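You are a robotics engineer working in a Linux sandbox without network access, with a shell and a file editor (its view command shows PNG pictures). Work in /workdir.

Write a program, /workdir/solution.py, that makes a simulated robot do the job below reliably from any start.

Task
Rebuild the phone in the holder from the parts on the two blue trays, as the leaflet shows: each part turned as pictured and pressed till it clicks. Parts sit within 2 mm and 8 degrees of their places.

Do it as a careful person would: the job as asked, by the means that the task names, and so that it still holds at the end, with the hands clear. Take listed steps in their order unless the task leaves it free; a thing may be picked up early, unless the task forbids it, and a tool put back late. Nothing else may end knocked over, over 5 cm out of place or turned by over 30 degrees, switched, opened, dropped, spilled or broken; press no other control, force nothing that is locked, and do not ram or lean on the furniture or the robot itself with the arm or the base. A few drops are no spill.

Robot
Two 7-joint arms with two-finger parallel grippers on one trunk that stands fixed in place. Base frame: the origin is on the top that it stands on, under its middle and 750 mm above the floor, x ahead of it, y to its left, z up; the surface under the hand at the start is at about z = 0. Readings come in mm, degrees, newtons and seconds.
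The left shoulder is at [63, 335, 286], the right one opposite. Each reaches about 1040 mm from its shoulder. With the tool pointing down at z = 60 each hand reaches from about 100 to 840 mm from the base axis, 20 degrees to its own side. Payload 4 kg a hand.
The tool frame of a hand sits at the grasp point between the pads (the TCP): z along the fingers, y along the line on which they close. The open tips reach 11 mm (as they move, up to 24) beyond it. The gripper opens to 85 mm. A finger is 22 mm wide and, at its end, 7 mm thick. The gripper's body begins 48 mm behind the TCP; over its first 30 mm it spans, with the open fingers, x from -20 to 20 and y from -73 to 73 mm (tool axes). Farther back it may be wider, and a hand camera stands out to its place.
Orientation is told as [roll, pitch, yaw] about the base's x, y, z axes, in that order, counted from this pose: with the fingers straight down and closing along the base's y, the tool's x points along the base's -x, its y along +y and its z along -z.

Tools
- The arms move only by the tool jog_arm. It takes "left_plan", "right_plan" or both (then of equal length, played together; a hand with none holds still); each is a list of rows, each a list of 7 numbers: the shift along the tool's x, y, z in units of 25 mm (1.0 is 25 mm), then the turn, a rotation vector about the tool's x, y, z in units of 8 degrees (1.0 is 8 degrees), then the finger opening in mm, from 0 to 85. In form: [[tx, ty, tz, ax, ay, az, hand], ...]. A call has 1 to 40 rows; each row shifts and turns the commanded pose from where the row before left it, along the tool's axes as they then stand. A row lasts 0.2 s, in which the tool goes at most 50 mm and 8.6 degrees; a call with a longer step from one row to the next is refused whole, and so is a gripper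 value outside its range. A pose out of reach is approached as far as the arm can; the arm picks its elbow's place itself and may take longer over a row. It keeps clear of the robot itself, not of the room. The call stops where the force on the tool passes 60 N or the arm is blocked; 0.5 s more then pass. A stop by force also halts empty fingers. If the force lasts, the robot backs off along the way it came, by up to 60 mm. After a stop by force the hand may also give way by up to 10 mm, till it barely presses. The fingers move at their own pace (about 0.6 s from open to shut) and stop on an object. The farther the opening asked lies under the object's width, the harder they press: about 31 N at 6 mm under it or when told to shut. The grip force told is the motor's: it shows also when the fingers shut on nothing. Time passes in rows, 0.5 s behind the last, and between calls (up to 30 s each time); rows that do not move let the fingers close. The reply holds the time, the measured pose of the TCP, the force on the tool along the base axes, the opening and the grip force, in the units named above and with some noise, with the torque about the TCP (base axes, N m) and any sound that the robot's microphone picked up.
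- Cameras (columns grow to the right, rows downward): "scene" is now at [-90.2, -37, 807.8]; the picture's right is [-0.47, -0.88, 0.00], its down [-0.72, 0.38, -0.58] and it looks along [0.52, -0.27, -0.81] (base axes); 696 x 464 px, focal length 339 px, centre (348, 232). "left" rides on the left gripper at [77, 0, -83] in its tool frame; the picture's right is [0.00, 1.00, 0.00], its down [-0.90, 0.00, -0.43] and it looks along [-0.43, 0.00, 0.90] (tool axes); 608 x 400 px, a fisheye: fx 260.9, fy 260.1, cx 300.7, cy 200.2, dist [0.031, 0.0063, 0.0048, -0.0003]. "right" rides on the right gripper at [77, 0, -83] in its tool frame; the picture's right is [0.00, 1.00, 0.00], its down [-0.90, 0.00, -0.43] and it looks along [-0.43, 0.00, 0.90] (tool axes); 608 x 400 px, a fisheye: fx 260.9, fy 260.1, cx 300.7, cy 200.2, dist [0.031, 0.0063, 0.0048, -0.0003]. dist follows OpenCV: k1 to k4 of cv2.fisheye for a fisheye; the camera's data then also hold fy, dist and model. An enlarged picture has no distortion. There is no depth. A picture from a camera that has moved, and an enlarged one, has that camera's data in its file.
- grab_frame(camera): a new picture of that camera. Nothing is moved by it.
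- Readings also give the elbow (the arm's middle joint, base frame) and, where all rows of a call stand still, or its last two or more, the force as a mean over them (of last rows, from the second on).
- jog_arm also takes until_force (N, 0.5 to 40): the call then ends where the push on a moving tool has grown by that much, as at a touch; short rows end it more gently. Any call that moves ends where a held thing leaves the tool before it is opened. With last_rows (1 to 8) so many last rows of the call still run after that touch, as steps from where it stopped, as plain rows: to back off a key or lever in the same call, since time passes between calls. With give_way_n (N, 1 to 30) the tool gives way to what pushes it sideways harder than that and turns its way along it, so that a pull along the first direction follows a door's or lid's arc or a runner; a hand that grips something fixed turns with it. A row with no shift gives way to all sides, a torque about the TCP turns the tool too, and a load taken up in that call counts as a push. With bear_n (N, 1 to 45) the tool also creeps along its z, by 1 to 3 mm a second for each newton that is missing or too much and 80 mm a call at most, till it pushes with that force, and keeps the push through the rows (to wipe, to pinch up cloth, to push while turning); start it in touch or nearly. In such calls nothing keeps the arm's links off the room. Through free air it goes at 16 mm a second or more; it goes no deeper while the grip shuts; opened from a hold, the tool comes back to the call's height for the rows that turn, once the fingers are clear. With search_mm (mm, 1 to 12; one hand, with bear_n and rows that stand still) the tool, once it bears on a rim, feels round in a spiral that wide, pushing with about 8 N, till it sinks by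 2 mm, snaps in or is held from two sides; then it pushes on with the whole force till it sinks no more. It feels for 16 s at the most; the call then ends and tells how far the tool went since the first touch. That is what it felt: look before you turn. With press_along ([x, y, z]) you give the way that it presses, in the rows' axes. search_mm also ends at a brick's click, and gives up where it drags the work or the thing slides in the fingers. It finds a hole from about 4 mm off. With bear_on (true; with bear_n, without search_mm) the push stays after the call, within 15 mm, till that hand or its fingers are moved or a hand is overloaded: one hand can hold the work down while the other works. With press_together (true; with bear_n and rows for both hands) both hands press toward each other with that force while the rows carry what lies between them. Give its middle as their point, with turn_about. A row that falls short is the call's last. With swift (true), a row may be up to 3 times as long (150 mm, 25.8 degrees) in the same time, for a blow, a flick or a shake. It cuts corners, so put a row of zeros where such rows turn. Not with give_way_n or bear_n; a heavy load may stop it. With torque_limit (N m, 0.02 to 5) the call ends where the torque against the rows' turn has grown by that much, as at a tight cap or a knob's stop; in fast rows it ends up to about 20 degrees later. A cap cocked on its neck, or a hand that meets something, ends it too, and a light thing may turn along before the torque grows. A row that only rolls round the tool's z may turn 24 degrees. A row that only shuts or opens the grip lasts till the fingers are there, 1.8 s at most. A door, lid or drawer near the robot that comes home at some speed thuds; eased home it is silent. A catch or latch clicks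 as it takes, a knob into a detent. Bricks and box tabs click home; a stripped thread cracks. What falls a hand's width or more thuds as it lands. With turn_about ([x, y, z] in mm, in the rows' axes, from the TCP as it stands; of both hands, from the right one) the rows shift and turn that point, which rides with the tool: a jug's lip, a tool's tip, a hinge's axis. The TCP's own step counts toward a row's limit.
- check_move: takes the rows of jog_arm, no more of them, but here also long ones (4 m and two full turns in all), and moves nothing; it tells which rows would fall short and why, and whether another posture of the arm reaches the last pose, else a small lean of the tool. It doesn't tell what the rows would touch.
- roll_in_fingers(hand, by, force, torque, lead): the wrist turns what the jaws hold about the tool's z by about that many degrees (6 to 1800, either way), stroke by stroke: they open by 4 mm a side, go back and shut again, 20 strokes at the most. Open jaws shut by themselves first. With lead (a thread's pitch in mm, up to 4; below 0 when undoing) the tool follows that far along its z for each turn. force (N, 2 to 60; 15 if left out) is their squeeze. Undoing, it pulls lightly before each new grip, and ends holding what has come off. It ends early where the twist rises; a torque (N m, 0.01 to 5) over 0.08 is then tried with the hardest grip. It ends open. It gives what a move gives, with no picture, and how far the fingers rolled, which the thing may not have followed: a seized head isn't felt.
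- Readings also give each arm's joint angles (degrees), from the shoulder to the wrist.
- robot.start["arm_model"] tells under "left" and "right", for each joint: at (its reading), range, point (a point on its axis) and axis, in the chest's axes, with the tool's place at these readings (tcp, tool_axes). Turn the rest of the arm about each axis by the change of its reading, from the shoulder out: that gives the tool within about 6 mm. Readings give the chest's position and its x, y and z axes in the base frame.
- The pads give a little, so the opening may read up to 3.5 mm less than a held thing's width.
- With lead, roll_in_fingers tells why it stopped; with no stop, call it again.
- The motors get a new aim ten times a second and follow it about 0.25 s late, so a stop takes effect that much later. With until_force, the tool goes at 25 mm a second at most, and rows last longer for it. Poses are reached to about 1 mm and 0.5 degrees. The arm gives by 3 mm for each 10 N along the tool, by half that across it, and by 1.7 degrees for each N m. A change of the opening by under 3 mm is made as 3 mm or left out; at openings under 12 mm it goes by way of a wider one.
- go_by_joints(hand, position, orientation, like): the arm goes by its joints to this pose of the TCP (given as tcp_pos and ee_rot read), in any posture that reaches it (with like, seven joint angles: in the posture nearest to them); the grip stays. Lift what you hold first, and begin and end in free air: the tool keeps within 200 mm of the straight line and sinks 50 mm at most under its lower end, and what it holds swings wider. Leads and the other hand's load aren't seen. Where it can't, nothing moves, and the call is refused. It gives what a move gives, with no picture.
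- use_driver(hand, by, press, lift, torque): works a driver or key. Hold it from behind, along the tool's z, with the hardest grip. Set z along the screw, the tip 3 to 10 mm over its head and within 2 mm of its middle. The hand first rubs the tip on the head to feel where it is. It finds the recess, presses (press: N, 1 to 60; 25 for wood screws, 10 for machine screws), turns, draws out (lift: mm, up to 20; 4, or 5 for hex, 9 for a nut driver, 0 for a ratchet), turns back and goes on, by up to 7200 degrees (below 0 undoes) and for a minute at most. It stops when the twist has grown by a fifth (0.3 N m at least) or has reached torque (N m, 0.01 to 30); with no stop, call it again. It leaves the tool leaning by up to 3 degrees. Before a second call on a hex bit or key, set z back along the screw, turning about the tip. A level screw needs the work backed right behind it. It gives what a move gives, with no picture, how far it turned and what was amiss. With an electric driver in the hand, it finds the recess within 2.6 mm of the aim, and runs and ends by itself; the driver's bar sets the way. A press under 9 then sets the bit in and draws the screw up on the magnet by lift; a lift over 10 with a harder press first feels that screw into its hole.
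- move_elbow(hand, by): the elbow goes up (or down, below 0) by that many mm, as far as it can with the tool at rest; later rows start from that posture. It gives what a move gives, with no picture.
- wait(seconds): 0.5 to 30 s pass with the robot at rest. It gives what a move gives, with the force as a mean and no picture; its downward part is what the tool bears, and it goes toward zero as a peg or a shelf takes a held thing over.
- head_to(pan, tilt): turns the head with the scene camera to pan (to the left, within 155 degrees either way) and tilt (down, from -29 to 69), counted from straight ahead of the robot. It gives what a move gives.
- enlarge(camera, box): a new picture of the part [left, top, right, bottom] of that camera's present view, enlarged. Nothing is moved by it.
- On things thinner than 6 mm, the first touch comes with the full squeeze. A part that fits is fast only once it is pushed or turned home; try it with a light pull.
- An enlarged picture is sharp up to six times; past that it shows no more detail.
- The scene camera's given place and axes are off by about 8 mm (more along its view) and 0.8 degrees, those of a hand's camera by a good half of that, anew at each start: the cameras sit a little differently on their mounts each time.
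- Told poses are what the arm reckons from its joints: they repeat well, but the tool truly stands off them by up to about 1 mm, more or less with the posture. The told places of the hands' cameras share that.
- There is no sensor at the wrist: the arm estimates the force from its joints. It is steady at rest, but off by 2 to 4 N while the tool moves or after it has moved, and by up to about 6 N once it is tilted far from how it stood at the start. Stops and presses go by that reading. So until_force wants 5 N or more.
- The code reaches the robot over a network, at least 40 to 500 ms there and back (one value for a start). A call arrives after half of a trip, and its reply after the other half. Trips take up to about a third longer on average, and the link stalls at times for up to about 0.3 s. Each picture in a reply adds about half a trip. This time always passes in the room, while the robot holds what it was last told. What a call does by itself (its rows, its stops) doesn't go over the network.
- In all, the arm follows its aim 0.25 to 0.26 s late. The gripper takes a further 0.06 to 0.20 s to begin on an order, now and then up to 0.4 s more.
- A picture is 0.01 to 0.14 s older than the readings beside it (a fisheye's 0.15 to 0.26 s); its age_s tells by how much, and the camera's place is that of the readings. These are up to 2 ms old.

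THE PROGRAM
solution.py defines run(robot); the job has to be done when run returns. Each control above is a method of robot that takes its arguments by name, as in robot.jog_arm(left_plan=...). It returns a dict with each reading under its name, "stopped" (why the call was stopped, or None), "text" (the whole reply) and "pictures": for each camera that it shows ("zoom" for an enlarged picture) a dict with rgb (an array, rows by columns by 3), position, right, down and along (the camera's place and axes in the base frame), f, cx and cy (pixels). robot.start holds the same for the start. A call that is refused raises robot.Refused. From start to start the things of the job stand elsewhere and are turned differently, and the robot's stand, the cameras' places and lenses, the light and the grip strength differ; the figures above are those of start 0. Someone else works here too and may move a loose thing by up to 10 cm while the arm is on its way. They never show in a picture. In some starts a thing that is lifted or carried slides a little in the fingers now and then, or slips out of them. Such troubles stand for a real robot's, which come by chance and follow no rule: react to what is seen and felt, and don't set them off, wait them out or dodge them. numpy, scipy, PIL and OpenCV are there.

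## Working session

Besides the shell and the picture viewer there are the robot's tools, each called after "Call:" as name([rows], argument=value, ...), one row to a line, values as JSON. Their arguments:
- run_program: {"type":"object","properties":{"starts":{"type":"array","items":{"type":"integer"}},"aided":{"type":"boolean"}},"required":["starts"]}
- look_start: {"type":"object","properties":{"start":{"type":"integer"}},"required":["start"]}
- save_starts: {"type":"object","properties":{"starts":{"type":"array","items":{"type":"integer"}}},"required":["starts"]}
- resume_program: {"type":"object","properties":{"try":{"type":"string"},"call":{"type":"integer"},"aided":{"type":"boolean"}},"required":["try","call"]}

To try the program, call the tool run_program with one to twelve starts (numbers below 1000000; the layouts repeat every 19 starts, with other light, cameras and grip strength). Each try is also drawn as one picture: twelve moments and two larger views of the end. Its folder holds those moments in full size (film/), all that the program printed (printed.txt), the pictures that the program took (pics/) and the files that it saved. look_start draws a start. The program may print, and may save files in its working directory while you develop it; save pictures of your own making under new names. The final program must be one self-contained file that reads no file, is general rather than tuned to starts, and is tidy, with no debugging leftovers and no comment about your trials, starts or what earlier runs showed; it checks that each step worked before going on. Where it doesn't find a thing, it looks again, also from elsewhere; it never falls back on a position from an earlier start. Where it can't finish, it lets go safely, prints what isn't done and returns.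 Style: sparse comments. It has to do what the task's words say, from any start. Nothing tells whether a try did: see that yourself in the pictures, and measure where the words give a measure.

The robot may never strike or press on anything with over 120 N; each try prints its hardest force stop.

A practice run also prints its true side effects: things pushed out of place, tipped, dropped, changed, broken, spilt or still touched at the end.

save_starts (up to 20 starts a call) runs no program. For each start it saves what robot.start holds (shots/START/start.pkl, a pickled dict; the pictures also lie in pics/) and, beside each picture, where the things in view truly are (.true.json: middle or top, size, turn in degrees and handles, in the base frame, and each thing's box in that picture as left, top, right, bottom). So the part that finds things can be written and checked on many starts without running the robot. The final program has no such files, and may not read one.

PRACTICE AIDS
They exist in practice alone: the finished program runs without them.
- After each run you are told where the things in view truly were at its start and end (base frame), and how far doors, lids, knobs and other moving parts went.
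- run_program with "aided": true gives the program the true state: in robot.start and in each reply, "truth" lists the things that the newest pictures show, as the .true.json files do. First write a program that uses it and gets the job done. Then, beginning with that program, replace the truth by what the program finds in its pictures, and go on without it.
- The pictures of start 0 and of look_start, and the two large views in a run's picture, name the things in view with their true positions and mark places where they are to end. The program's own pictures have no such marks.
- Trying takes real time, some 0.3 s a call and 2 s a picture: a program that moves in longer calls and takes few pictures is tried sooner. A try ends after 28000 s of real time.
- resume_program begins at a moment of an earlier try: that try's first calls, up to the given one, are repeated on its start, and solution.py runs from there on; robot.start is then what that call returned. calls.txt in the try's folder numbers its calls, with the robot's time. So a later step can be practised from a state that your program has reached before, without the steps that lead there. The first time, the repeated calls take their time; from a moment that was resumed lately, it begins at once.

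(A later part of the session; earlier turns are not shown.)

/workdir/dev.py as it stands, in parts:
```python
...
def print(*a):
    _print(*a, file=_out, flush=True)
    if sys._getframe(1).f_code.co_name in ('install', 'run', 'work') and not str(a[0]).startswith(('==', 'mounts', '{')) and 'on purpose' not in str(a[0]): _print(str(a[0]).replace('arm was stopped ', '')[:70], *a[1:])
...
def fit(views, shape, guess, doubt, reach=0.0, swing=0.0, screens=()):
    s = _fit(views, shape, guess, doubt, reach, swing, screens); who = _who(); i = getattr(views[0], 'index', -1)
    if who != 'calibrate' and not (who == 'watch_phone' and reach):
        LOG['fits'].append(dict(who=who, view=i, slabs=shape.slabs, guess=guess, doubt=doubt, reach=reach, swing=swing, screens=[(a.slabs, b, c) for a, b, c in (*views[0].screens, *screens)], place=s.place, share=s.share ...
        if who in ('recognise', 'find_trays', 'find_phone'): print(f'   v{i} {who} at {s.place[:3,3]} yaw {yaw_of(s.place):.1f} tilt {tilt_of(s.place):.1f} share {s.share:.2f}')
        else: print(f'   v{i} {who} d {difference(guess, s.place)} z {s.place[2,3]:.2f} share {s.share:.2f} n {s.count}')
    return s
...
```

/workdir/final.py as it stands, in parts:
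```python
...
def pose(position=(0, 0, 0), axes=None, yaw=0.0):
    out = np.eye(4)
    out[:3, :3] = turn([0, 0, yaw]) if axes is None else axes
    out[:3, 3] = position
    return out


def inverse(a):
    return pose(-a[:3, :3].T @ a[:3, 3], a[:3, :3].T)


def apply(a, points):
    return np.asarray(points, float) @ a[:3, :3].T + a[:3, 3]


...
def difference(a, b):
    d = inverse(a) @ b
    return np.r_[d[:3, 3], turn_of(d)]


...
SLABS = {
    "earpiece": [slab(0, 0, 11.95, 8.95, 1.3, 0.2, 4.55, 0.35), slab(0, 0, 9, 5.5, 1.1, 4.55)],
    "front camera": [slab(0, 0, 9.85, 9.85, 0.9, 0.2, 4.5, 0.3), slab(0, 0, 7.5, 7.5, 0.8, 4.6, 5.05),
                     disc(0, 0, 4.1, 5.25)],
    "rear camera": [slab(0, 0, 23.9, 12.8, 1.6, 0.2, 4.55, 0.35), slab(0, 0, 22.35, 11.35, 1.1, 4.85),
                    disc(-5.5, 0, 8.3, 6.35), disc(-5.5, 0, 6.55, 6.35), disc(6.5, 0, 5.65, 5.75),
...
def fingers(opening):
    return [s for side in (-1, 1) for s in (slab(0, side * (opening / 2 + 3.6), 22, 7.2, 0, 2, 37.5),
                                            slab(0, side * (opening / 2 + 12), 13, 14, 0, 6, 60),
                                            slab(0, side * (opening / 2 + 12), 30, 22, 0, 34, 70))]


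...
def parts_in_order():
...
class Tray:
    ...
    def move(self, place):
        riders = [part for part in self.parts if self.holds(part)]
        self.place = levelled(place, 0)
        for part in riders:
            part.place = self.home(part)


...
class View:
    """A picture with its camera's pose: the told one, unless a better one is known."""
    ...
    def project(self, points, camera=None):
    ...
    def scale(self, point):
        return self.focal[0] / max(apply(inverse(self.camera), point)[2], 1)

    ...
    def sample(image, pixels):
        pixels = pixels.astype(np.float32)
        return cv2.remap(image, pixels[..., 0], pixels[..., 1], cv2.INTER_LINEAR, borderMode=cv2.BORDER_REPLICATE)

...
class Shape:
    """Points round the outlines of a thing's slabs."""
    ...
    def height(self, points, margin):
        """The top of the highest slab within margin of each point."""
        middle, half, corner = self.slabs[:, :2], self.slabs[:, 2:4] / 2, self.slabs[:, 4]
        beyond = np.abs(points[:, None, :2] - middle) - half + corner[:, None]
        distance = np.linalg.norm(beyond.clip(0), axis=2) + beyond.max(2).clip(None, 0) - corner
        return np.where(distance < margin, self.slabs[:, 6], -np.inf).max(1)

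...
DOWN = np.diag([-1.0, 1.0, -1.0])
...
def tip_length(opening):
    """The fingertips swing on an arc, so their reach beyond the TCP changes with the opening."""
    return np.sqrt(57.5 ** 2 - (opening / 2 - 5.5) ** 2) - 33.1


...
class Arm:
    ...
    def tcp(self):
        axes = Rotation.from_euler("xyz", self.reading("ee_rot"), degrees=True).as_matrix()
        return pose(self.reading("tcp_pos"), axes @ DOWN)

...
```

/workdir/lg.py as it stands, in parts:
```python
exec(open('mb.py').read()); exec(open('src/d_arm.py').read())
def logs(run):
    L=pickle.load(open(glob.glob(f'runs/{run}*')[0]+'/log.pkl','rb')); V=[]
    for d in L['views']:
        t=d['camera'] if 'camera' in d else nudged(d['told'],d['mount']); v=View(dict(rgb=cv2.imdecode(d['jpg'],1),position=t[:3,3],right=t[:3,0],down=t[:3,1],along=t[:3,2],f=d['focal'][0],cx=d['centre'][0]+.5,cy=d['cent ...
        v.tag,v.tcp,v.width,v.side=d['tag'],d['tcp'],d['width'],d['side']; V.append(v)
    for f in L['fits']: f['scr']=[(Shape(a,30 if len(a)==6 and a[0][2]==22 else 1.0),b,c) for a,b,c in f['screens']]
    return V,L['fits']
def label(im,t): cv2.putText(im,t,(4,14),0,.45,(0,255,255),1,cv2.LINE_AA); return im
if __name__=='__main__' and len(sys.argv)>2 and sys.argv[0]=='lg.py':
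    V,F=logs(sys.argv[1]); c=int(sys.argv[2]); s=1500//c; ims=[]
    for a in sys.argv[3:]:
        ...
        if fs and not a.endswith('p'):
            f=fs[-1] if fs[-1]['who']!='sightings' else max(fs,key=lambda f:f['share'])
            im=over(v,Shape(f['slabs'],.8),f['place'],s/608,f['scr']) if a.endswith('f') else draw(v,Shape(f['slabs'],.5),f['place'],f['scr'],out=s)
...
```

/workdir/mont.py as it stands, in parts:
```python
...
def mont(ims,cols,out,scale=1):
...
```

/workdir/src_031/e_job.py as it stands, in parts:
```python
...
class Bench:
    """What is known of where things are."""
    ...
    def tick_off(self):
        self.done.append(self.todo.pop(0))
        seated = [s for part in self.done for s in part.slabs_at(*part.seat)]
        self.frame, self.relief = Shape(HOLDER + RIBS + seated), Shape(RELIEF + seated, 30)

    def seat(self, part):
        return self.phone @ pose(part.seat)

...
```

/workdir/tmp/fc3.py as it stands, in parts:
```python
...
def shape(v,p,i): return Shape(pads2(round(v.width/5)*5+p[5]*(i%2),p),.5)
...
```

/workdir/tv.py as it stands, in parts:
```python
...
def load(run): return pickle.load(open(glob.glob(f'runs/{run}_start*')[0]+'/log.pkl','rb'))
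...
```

```bash
cd /workdir && python - <<'E'
s=open('lg.py').read()
s=s.replace("v.tag,v.tcp,v.width,v.side=d['tag'],d['tcp'],d['width'],d['side']; V.append(v)","v.tag,v.tcp,v.width,v.side,v.point=d['tag'],d['tcp'],d['width'],d['side'],d.get('point'); v.screens=[(Shape(fingers(v.width),30),v.tcp@pose((0,0,tip_length(v.width)))@pose(axes=DOWN),.8)]; V.append(v)")
s=s.replace("""    for d in L['views']:
""","""    for i,d in enumerate(L['views']):
        if only is not None and i not in only: V.append(None); continue
""").replace("def logs(run):","def logs(run,only=None):")
s=s.replace("V,F=logs(sys.argv[1]);","V,F=logs(sys.argv[1],[int(a.rstrip('pf')) for a in sys.argv[3:]]);")
s=s.replace("if fs[-1]['who']!='sightings' else max(fs,key=lambda f:f['share'])","if not any(f['who']=='recognise' for f in fs) else max([f for f in fs if f['who']=='recognise'],key=lambda f:f['share'])")
s=s.replace("    for f in L['fits']: f['scr']=","    for f in L['fits']:\n      if only is None or f['view'] in only: f['scr']=")
open('lg.py','w').write(s)
E
python lg.py 032_start7 3 11 12p 46 47p; cp tmp/a.png tmp/b.png; python lg.py 032_start13 3 37p 38p 43 47 48p 54; python -c "
import cv2,numpy as np
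a=cv2.imread('tmp/b.png');b=cv2.imread('tmp/a.png');print(a.shape,b.shape)"
```

```text
(1000, 1500, 3) (1000, 1500, 3)
```

View /workdir/tmp/b.png

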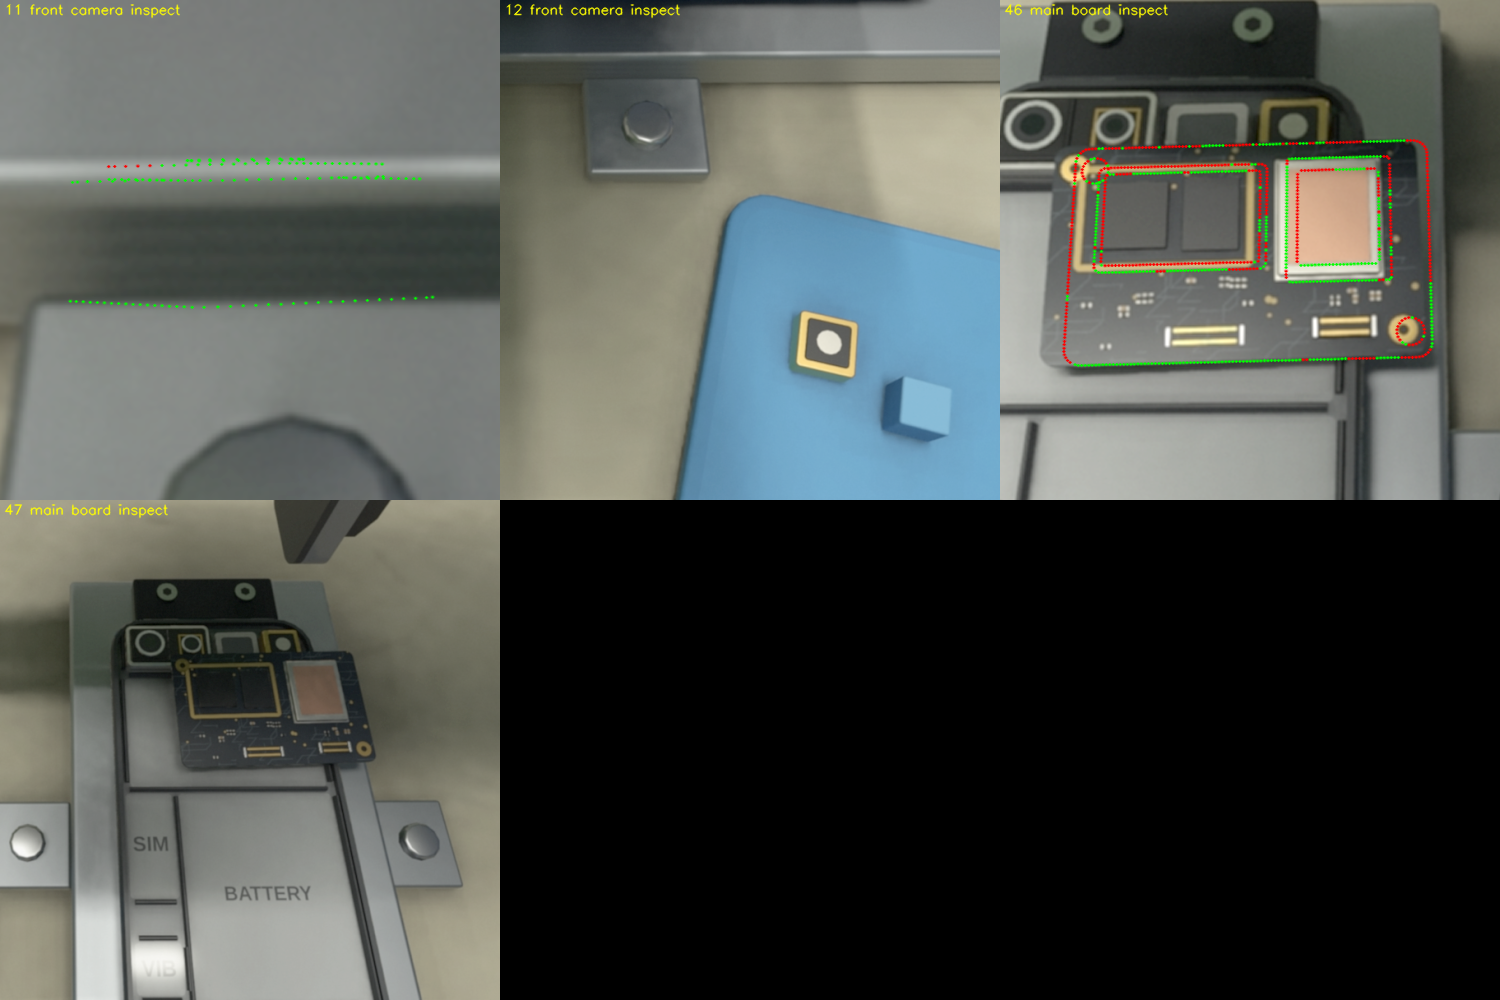

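View /workdir/tmp/a.png

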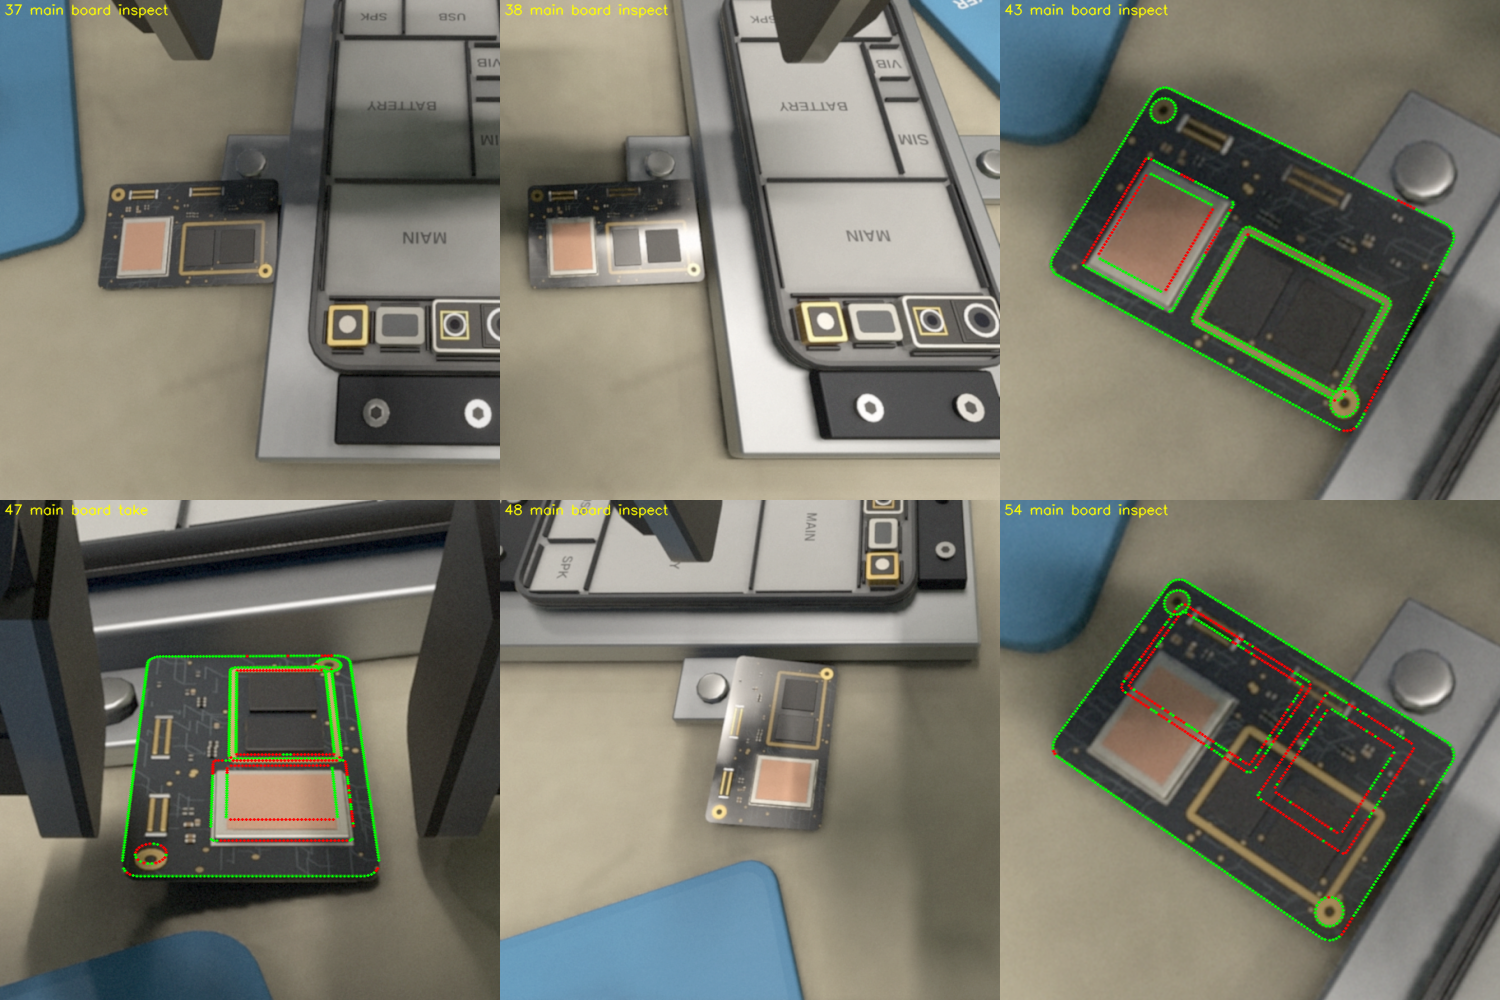

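```bash
cd /workdir && cat > sm.py <<'E'
import sys,glob,re
for run in sys.argv[1].split(','):
    txt=open(glob.glob(f'runs/{run}*')[0]+'/log.txt').read()
    for sec in txt.split('\n== ')[1:]:
        name=sec.split('\n')[0]
        if len(sys.argv)>2 and not any(name.startswith(a) for a in sys.argv[2:]): continue
        out=[]; last=None; miss=0; view=''
        for l in sec.split('\n')[1:]:
            l=re.sub(r' +',' ',l.strip()).replace('[ ','[').replace(' ]',']')
            l=re.sub(r'(\d+\.\d+)',lambda m:str(round(float(m.group(1)))),l)
            m=re.match(r'(v\d+) recog',l)
            if m: view=m.group(1)
            if l.startswith('INSPECT'):
                if 'False' in l: miss+=1
                else: out.append((f'{miss}x miss ' if miss else '')+view+' '+l.split('True ')[1].rsplit(' ',1)[0].replace(' yaw ',' y').replace(' tilt ',' t')); miss=0
            elif l.startswith('truth'):
                if l!=last: out.append('T'+l[5:].replace(',',''))
                last=l
            elif l.startswith('grasp') and out: out.append('g'+re.sub(r", '[a-z ]*'\).*",')',l[5:]).replace(' ','').replace("'",'').replace('True','D').replace('False','').split('[')[0].replace('right','r').replace('left','l'))
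            elif l.startswith('FREED'): out.append('FREE'+l[8:].split(' yaw')[0])
            elif 'trying again' in l and 'purpose' not in l: out.append('!'+l.split(': ')[1][4:34])
            elif l.startswith(('LOST','STOP')): out.append(l[:4]+(f' after {miss}x miss' if miss else ''))
            elif 'heard' in l and 'snap' in l: out.append('SNAP')
            elif 'heard' in l: out.append(l.split('heard')[1][:20])
        if len(out)>1: print(f'{run[-2:]} {name}:',' | '.join(out)[:900])
E
python sm.py 032_start7,032_start13
```

```text
t7 earpiece: v7 [351 -56 20] y-89 t0 | T [351 -57 21] -89 0 | SNAP
t7 front camera: v11 [298 -1 13] y-151 t58 | T [271 49 8] -104 0 | g | FREE [284 24 13] | v13 [301 -5 7] y-151 t58 | FREE [361 17 7] | v15 [327 -0 16] y-159 t60 | FREE [324 19 16] | v17 [357 -3 11] y-155 t60 | FREE [354 19 11] | 3x miss v27 [272 49 7] y-105 t11 | g(r,1,4,6,180,D) | !fingers missed the front camer | T [272 52 8] -101 0 | 1x miss v34 [273 52 5] y-101 t0 | g(r,1,4,9,180,D) | SNAP
t7 rear camera: v42 [351 -36 18] y-90 t0 | T [351 -36 21] -90 0 | SNAP
t7 main board: T [331 -62 23] -88 6 | LOST after 24x miss
t7 shield can: T [324 2 7] -100 27 | 2x miss v104 [326 2 6] y-101 t27 | g(r,1,0,25,0,D) | g(r,0,0,0,180,D) | v111 [314 -63 22] y-117 t62 | T [330 -44 25] -84 7 | g | FREE [293 -55 22] | 3x miss v121 [232 -57 7] y-87 t64 | LOST
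t7 charging board: T [244 21 6] -86 13 | 10x miss v147 [247 22 5] y-86 t7 | g(r,1,-8,-9,0,) | g(r,0,0,0,180,D) | SNAP
t7 loudspeaker: T [248 -66 21] -89 0 | 2x miss v165 [249 -66 18] y-89 t0 | g(r,1,1,0,180,D) | SNAP
t7 vibration motor: v169 [240 53 5] y-106 t0 | T [238 54 7] -96 0 | SNAP
t7 sim reader: v177 [291 18 5] y-81 t0 | T [290 18 6] -81 3 | g(r,0,0,15,180,D) | g(r,0,0,0,180,D) | SNAP
t7 slim battery: T [306 -114 8] -101 15 | LOST after 24x miss
t7 flex strip: T [278 -148 5] 91 169 | 3x miss v245 [219 -69 11] y-24 t63 | g | FREE [198 -76 11] | 13x miss v275 [330 -168 6] y-106 t66 | FREE [332 -156 6] | v277 [298 -162 -3] y-111 t67 | FREE [295 -147 -3] | v279 [319 -166 4] y-116 t68 | FREE [320 -156 4] | v281 [299 -163 -3] y-109 t68 | FREE [301 -147 -3] | v283 [297 -156 10] y-103 t67 | T [278 -145 5] 96 171 | FREE [298 -147 10] | STOP
t7 port bracket: T [243 -24 19] -95 12 | 1x miss v291 [128 68 10] y-16 t66 | g(l,0,0,40,0,D) | !port bracket isn't between the | v294 [139 49 10] y-16 t73 | g | LOST
t7 board cover: v297 [275 -198 13] y-54 t0 | T [274 -197 15] -54 0 | v300 [324 -61 24] y-82 t10 | T [323 -60 26] -82 10 | g(l,1,0,-6,180,D) | !fingers missed the board cover | v303 [329 -67 20] y-86 t7 | T [329 -66 22] -86 7 | g(l,1,0,-15,180,D) | g(l,0,0,0,180,D) | !fingers missed the board cover | g(l,0,0,9,180,D) | !left arm fell short of its aim | g(l,0,0,-9,180,D) | LOST
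t7 teal back cover: T [301 -180 13] -96 11 | 8x miss v355 [301 -179 11] y-96 t15 | !fingers don't get down beside  | T [302 -184 14] -97 11 | LOST after 24x miss
13 earpiece: v7 [316 46 5] y-81 t0 | T [315 47 7] -81 0 | SNAP
13 front camera: v15 [337 -26 19] y-81 t14 | T [336 -26 21] -81 15 | g(r,1,4,12,180,D) | g(r,1,4,0,180,D) | SNAP
13 rear camera: T [340 10 3] -85 0 | 2x miss v29 [342 10 0.] y-85 t0 | SNAP
13 main board: T [321 -120 4] -88 8 | 2x miss v43 [321 -120 3] y-88 t9 | g | FREE [346 -140 3] | v45 [321 -121 3] y-87 t9 | g(r,1,20,-18,180,) | !fingers missed the main board; | T [319 -120 4] -93 9 | LOST after 24x miss
13 shield can: T [244 107 6] -71 0 | 5x miss v112 [339 -116 -1] y-108 t72 | g | FREE [342 -116 -1] | v114 [340 -113 -1] y-114 t70 | FREE [343. -113 -1] | v116 [344 -118 7] y-64 t69 | FREE [347 -118 7] | v118 [350 -115 22] y-64 t68 | g(l,1,0,-40,180,D) | !shield can isn't between the f | 4x miss v131 [242 -43 20] y-96 t57 | g | LOST
13 charging board: v135 [249 -40 18] y-89 t0 | T [246 -40 21] -89 0 | SNAP
13 loudspeaker: T [249 -31 22] -78 0 | LOST after 24x miss
13 vibration motor: v191 [219 21 5] y-66 t0 | T [219 21 7] -83 0 | SNAP
13 sim reader: v200 [297 -28 18] y-88 t0 | T [295 -28 20] -88 0 | SNAP
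13 slim battery: T [305 -102 12] -91 10 | 8x miss v222 [306 -102 10] y-92 t15 | g(r,1,0,-6,0,) | !fingers missed the slim batter | T [305 -102 12] -91 11 | LOST after 24x miss
13 flex strip: v277 [275 -148 -3] y-76 t6 | T [274 -147 3] -77 3 | g | FREE [272 -149 -3] | T [272 -147 2] -77 0 | 7x miss v295 [332 -206. 11] y-162 t76 | FREE [333 -209 11] | 4x miss v307 [272 -146 -2] y-77 t21 | FREE [275 -146 -2] | 2x miss v315 [272 -147 -1] y-77 t14 | FREE [275 -147 -1] | v317 [262 -177 6] y-70 t78 | FREE [265 -177 6] | v319 [235 -187 9] y-62 t76 | FREE [241 -189 9] | STOP
13 port bracket: T [236 -28 20] -85 35 | 2x miss v329 [266 -61 24] y-101 t66 | g | FREE [269 -61 24] | v331 [244 -23 20] y-72 t65 | FREE [224 13 20] | v333 [260 -10 23] y0 t69 | T [236 -28 19] -86 20 | FREE [247 12 23] | T [230 -25 18] -83 17 | 1x miss v339 [150 18 -2] y-65 t63 | LOST
13 board cover: v343 [291 -135 7] y-74 t14 | T [290 -136 9] -74 14 | g(l,1,0,6,180,D) | g(l,0,0,0,0,D) | !left arm fell short of its aim | g(l,0,0,9,0,D) | !left arm was stopped (stopped  | g(l,0,0,-9,0,D) | LOST
13 teal back cover: T [349 -234 12] -81 7 | 4x miss v391 [349 -235 8] y-82 t7 | g(r,0,0,-4,0,D) | g(r,0,0,0,0,D) | LOST
```

```bash
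cd /workdir && cat tv.py | head -40; cat > mkset.py <<'E'
import sys,glob,re,pickle,numpy as np,os
out=pickle.load(open('tmp/set.pkl','rb')) if os.path.exists('tmp/set.pkl') else []
num=lambda s:[float(x) for x in re.findall(r'-?\d+\.?\d*',s)]
for run in sys.argv[1:]:
    d=glob.glob(f'runs/{run}*')[0]; L=pickle.load(open(d+'/log.pkl','rb')); V=L['views']; lines=open(d+'/log.txt').read().split('\n')
    out=[c for c in out if c['run']!=run]
    m=[l for l in lines if l.startswith('mounts')][0]; ph=num(m.split('phone')[1].split('trays')[0]); tr=num(m.split('trays')[1])
    I=[i for i,v in enumerate(V) if v['tag'].endswith(' inspect')][::2]; k=0; seen={}; lost=[]
    for n,l in enumerate(lines):
        if l.startswith('== '): name=l[3:]
        if l.startswith(('LOST','STOP')): lost.append(name)
        if l.startswith('  INSPECT'):
            spot=num(l.split(']')[0])
            if k>=len(I) or np.abs(V[I[k]]['point'][:2]-spot).max()>0.1: continue
            i=I[k]; k+=1
            if not lines[n+1].startswith('    truth'): continue
            t=num(lines[n+1]); dist=np.abs(np.array(t[:2])-spot).max(); key=(name,*t,dist<34)
            if 34<=dist<70: continue
            seen[key]=seen.get(key,0)+1
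            if seen[key]>(3 if dist<34 else 2): continue
            ref=[v for v in V[:i] if v['tag'] in (name+' locate',name+' take')][:2]
            fits=[[f for f in L['fits'] if V[f['view']] is r and f['who']!='watch_phone'] for r in ref]
            out.append(dict(run=run,name=name,i=i,spot=np.r_[spot,10],truth=t,present=dist<34,views=V[i:i+2],phone=ph,trays=tr,lost=list(lost),ref=ref,refplace=[max(f,key=lambda f:f['share'])['place'] for f in fits]))
pickle.dump(out,open('tmp/set.pkl','wb')); print(len(out),sum(c['present'] for c in out))
E
python mkset.py 032_start7 032_start13; ls -la tmp/set.pkl
```

```text
import pickle,glob,sys
src=''.join(open(f).read() for f in ('src/a_geom.py','src/b_model.py','src/c_vision.py'))
exec(src)
from mont import mont
np.set_printoptions(precision=2,suppress=True,linewidth=200)
def load(run): return pickle.load(open(glob.glob(f'runs/{run}_start*')[0]+'/log.pkl','rb'))
def draw(view,shape,place,screens=(),crop=None,im=None,out=400):
    e=Edges(view,shape,place,.4,screens)
    c=view.project(apply(place,[0,0,2])); r=crop or shape.radius*view.scale(place[:3,3])*1.15+10
    k=out/2/r; M=np.array([[k,0,out/2-k*c[0]],[0,k,out/2-k*c[1]]])
    im=cv2.warpAffine(view.rgb[:,:,::-1],M,(out,out),flags=cv2.INTER_CUBIC)
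    im=(255*(im/255.)**.7).astype(np.uint8)
    if e.count:
        f,cl=e.nearest(np.zeros(e.count),max(.2*e.scale,1))
        for p,ok in zip(e.pixels@M[:,:2].T+M[:,2],cl*(abs(f)<max(.2*e.scale,1))): cv2.circle(im,tuple(np.rint(p*16).astype(int)),14,(0,255,0) if ok>.5 else (0,0,255),-1,cv2.LINE_AA,4)
    return np.ascontiguousarray(im[::-1,::-1])
101 67
-rw-r--r-- 1 agent agent 110868103 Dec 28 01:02 tmp/set.pkl
```

```bash
cd /workdir && cat > rb.py <<'E'
exec(open('lg.py').read().split("if __name__")[0]); exec(open('src/e_job.py').read())
import time
SET=pickle.load(open('tmp/set.pkl','rb'))
def mkview(d):
    t=d['camera']; v=View(dict(rgb=cv2.imdecode(d['jpg'],1),position=t[:3,3],right=t[:3,0],down=t[:3,1],along=t[:3,2],f=d['focal'][0],cx=d['centre'][0]+.5,cy=d['centre'][1]+.5))
    v.screens=[(Shape(fingers(d['width']),30),d['tcp']@pose((0,0,tip_length(d['width'])))@pose(axes=DOWN),.8)]; return v
def mkbench(c):
    b=Bench(); b.phone=pose(c['phone'][:3],yaw=c['phone'][3]); t=c['trays']
    for k,tray in enumerate(b.trays): tray.move(pose(t[5*k:5*k+3],yaw=t[5*k+3]))
    while b.todo[0].name!=c['name']:
        if b.todo[0].name in c['lost']: p=b.todo.pop(0); p.place=pose((0,0,0))
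        else: b.todo[0].place=b.seat(b.todo[0]); b.tick_off()
    p=b.todo[0]; p.place=pose(c['spot']); return b,p
def crop(v,point,r,out):
    c=v.project(np.array(point,float)); r=r*v.scale(np.array(point,float)); k=out/2/r; M=np.array([[k,0,out/2-k*c[0]],[0,k,out/2-k*c[1]]])
    return np.ascontiguousarray((255*(cv2.warpAffine(v.rgb[:,:,::-1],M,(out,out),flags=cv2.INTER_CUBIC)/255.)**.7).astype(np.uint8)[::-1,::-1])
E
python - <<'E'
exec(open('rb.py').read())
P={p.name:p for p in parts_in_order()}; seen=set(); ims=[]
for n,c in enumerate(SET):
    k=(c['name'],*np.round(np.array(c['truth'][:2])/8))
    if not c['present'] or k in seen: continue
    seen.add(k); ims.append(label(crop(mkview(c['views'][0]),c['truth'][:3],P[c['name']].shape.radius+14,250),f"{n} {c['name'][:8]} t{c['truth'][4]:.0f}"))
print(len(ims)); mont(ims,6,'tmp/a.png')
E
```

```text
32
```

View /workdir/tmp/a.png

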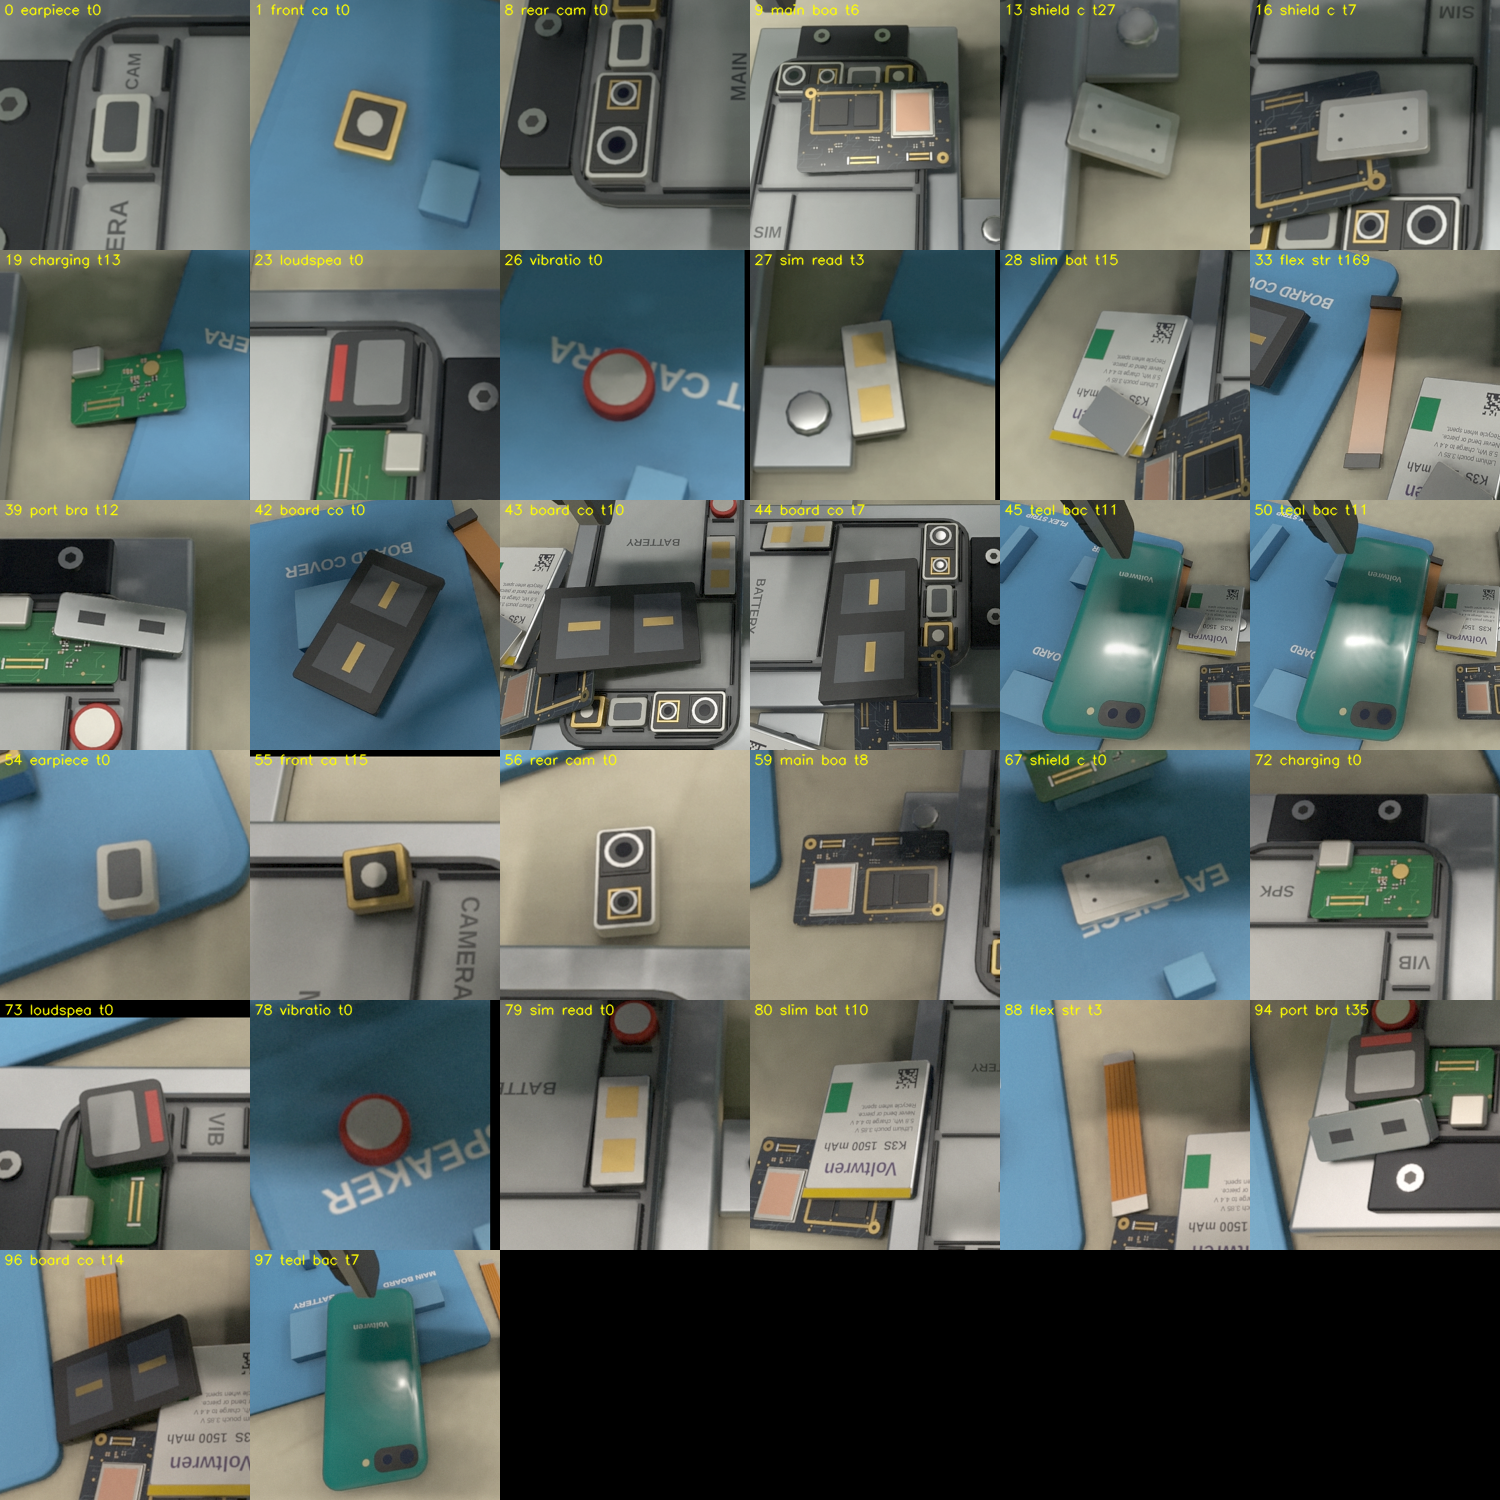

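```bash
cd /workdir
cat > tmp/port.py <<'E'
exec(open('rb.py').read())
P={p.name:p for p in parts_in_order()}; TOP={n:[] for n in P}; K=10
for run in ('031_start41','031_start43','032_start7','032_start13'):
    L=pickle.load(open(f'runs/{run}/log.pkl','rb'))
    for n,p in P.items():
        for who in ('locate','take'):
            I=[i for i,v in enumerate(L['views']) if v['tag']==n+' '+who][:1]
            for i in I:
                f=max([f for f in L['fits'] if f['view']==i and f['who']==who],key=lambda f:f['share']); v=mkview(L['views'][i])
                w,h=p.size/2+3; x,y=np.meshgrid(np.arange(-w,w,1/K),np.arange(h,-h,-1/K)); pts=np.c_[x.ravel(),y.ravel()]
                z=p.shape.height(pts,0); z=np.where(np.isfinite(z),z,p.shape.slabs[0,6])
                TOP[n].append(v.sample(v.rgb,v.project(apply(f['place'],np.c_[pts,z])).reshape(*x.shape,2)))
pickle.dump(TOP,open('tmp/top.pkl','wb'))
ims=[]
for n,p in P.items():
    im=np.median(TOP[n],0).astype(np.uint8)[:,:,::-1]; im=(255*(im/255.)**.7).astype(np.uint8); w,h=p.size/2+3; k=370/max(im.shape[:2]); im=cv2.resize(im,None,fx=k,fy=k)
    for q in p.shape.xy[::2]: cv2.circle(im,(int(((q[0]+w)*K*k)*16),int(((h-q[1])*K*k)*16)),12,(0,0,255),-1,cv2.LINE_AA,4)
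    o=np.zeros((375,375,3),np.uint8); o[:im.shape[0],:im.shape[1]]=im; ims.append(o)
mont(ims,4,'tmp/a.png')
E
python tmp/port.py
```

```text
(no output)
```

View /workdir/tmp/a.png

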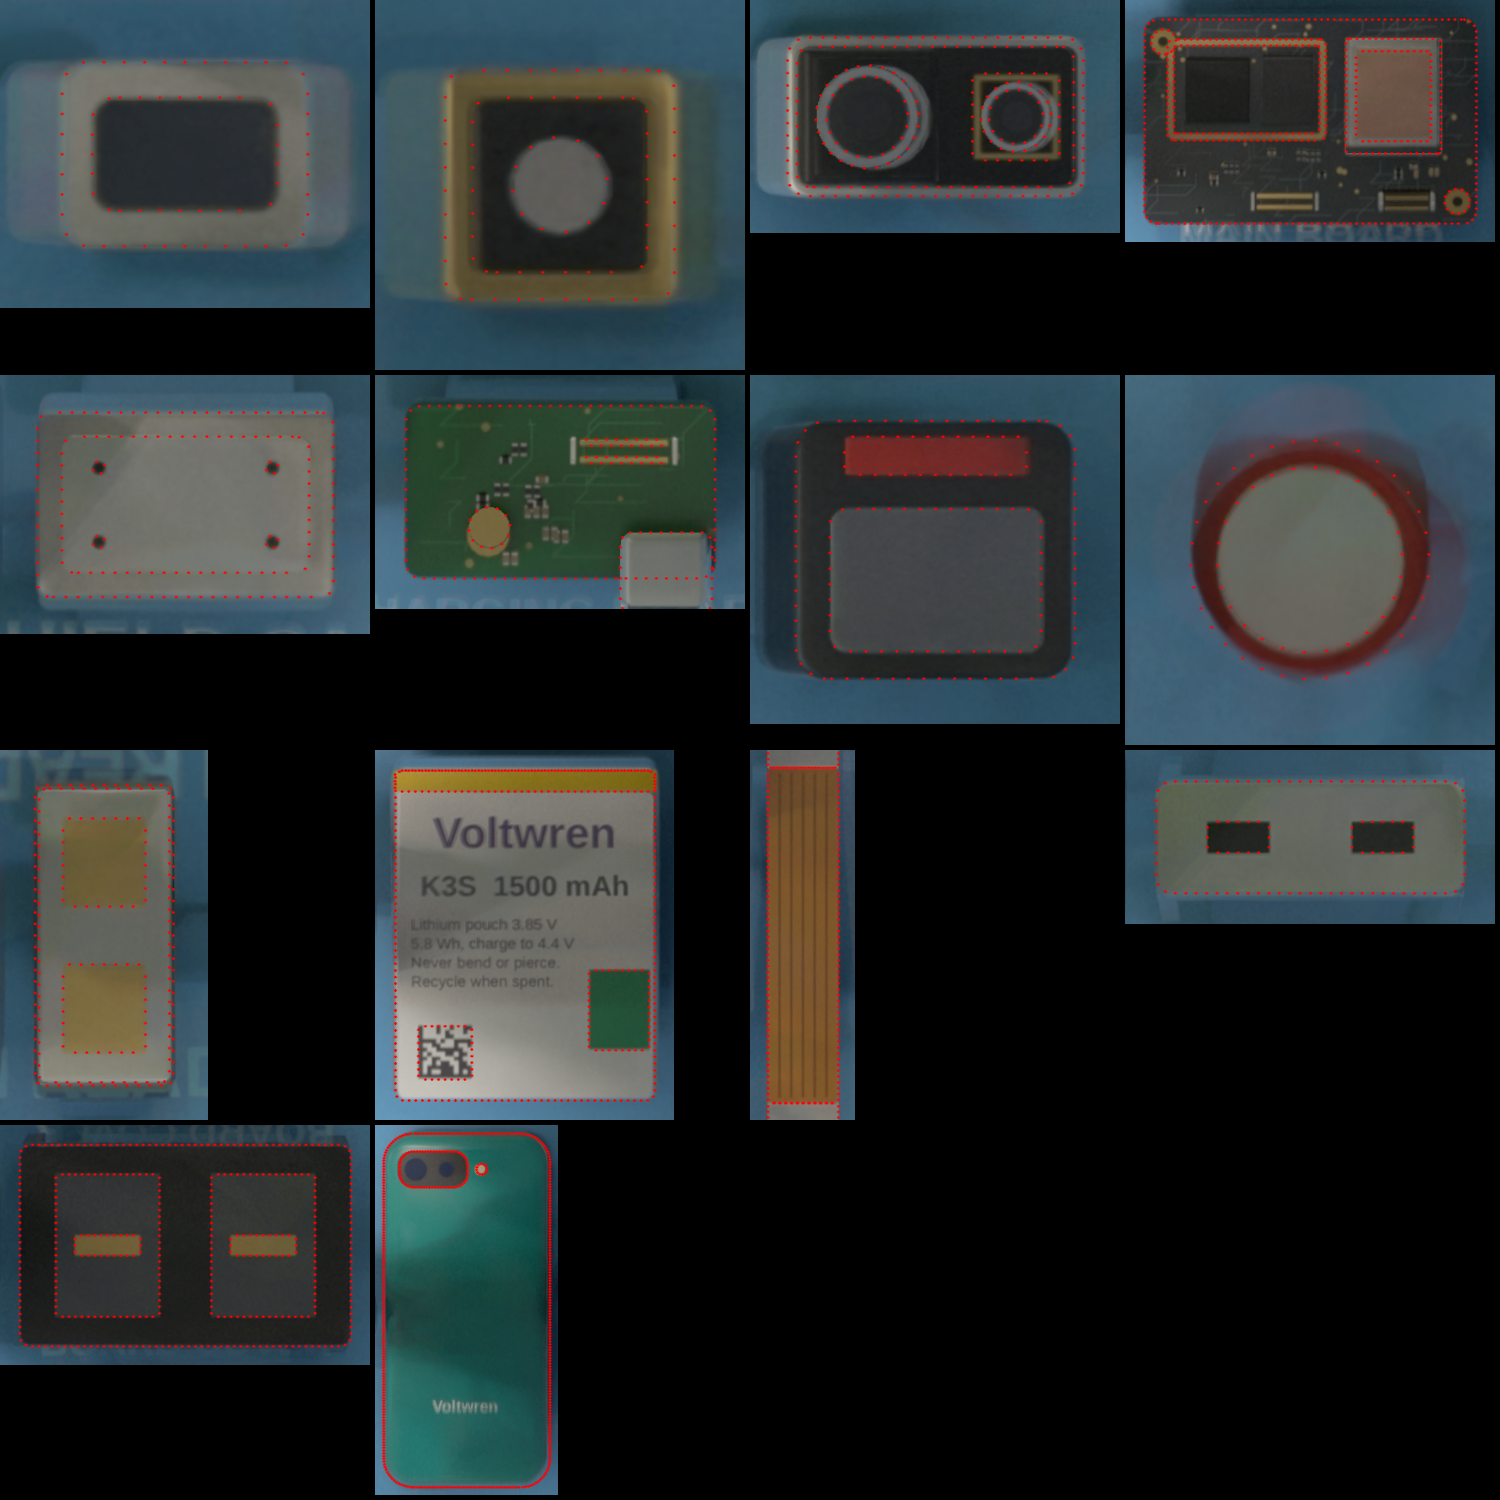

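```bash
cd /workdir && cat > tmp/col.py <<'E'
exec(open('rb.py').read())
TOP=pickle.load(open('tmp/top.pkl','rb')); K=10
for p in parts_in_order():
    w,h=p.size/2+3; x,y=np.meshgrid(np.arange(-w,w,1/K),np.arange(h,-h,-1/K)); pts=np.c_[x.ravel(),y.ravel()]; S=p.shape.slabs
    b=np.abs(pts[:,None]-S[:,:2])-S[:,2:4]/2+S[:,4,None]; d=np.linalg.norm(b.clip(0),axis=2)+b.max(2).clip(None,0)-S[:,4]
    own=np.where((d<0).any(1),len(S)-1-np.argmax((d<0)[:,::-1],1),-1); ok=np.abs(d).min(1)>.2
    T=np.array(TOP[p.name]).reshape(len(TOP[p.name]),-1,3)
    print(p.name,[np.median(T[:,ok&(own==k)],(0,1)).astype(int).tolist() if (ok&(own==k)).any() else None for k in range(len(S))])
# main board chip from many directions
import collections
p=parts_in_order()[3]; rows=collections.defaultdict(list)
for run in ('031_start41','031_start43','032_start7','032_start13','026_start38','026_start54'):
    L=pickle.load(open(f'runs/{run}/log.pkl','rb'))
    for f in L['fits']:
        if np.shape(f['slabs'])==p.shape.slabs.shape and np.allclose(f['slabs'],p.shape.slabs) and f['share']>.62 and f['who'] in('locate','take','recognise'):
            v=mkview(L['views'][f['view']]); base=fit([v],Shape([SLABS['main board'][k] for k in (0,1,2,5,6)],.5),f['place'],[1,1,1,2,2,1]).place
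            eye=apply(inverse(base),v.camera[:3,3]); o=[]
            for k in (3,4): s=fit([v],Shape([SLABS['main board'][k]],.5),base,[1,1,.001,.001,.001,.001],1.5); o+=[*difference(base,s.place)[:2],s.share]
            print(run[-2:],f['who'],eye[:2]/eye[2],np.array(o))
E
python tmp/col.py
```

```text
earpiece [[83, 83, 74], [19, 22, 25]]
front camera [[62, 52, 28], [12, 13, 12], [62, 61, 57]]
rear camera [[69, 71, 70], [13, 13, 13], [64, 67, 68], [17, 19, 19], None, None, [40, 36, 25]]
main board [[22, 24, 23], [81, 69, 40], [17, 18, 17], [61, 62, 56], [73, 53, 41], [73, 63, 28], [49, 42, 24]]
shield can [[74, 74, 67], [82, 83, 76], [20, 20, 18], [13, 13, 12], [24, 24, 20], [23, 23, 19]]
charging board [[21, 39, 23], [72, 78, 74], [85, 70, 35], [87, 76, 41], [94, 79, 43]]
loudspeaker [[17, 18, 18], [38, 41, 42], [77, 20, 18]]
vibration motor [[49, 16, 13], [68, 70, 62]]
sim reader [None, [73, 74, 68], [92, 76, 38], [75, 61, 29]]
slim battery [[81, 79, 74], [106, 82, 12], [18, 45, 28], [80, 77, 74]]
flex strip [[88, 52, 21], [91, 86, 83], [74, 73, 70]]
port bracket [[66, 71, 60], [14, 16, 14], [17, 18, 15]]
board cover [[13, 13, 12], [25, 26, 26], [26, 28, 27], [75, 61, 29], [74, 62, 30]]
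teal back cover [[13, 56, 51], [36, 37, 44], [123, 116, 82]]
41 locate [0.02 0.55] [-0.12  0.17  0.71 -0.05  0.47  0.89]
41 take [0.03 0.72] [-0.13  1.    0.87 -0.03  0.47  0.77]
41 locate [0.02 0.54] [-0.17  0.07  0.73 -0.14  0.39  0.73]
41 locate [0.02 0.54] [-0.17  0.07  0.73 -0.14  0.39  0.73]
41 locate [0.02 0.54] [-0.17  0.06  0.73 -0.14  0.39  0.73]
43 locate [0.   0.53] [-0.11  0.96  0.8  -0.05  0.39  0.8 ]
43 take [-0.    0.75] [-0.16  1.21  0.79 -0.05  0.58  0.81]
43 locate [0.02 0.51] [-0.12  1.25  0.84 -0.02  0.68  0.62]
43 locate [0.02 0.51] [-0.12  1.25  0.84 -0.02  0.68  0.62]
43 locate [0.02 0.51] [-0.12  1.25  0.84 -0.02  0.68  0.62]
t7 locate [-0.02 -0.56] [-0.15 -0.19  0.78 -0.07 -0.49  0.81]
t7 take [-0.02 -0.81] [-0.19  1.12  0.87 -0.04 -0.68  0.7 ]
13 locate [0.03 0.58] [-0.12  0.16  0.7  -0.09  0.5   0.88]
13 take [0.05 0.81] [-0.13  1.22  0.82 -0.03  0.66  0.79]
13 recognise [-0.34  0.06] [-0.33  0.14  0.65 -0.38  0.05  0.95]
13 recognise [-0.07  0.34] [-0.23  0.64  0.54 -0.17  0.26  0.93]
13 take [ 1.46 -0.01] [-0.58 -0.1   0.77  1.04 -0.05  0.58]
38 take [-0.  1.] [-0.18  1.38  0.69 -0.11  0.79  0.75]
38 locate [0.   0.67] [-0.16  1.07  0.83 -0.12  0.44  0.73]
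38 locate [0.   0.66] [-0.16  1.06  0.84 -0.12  0.43  0.73]
54 take [0.05 0.92] [-0.13  1.32  0.83 -0.04  0.76  0.87]
54 locate [0.05 0.62] [-0.12  1.11  0.84 -0.1   0.55  0.88]
54 locate [0.05 0.62] [-0.12  1.11  0.84 -0.1   0.55  0.88]
```

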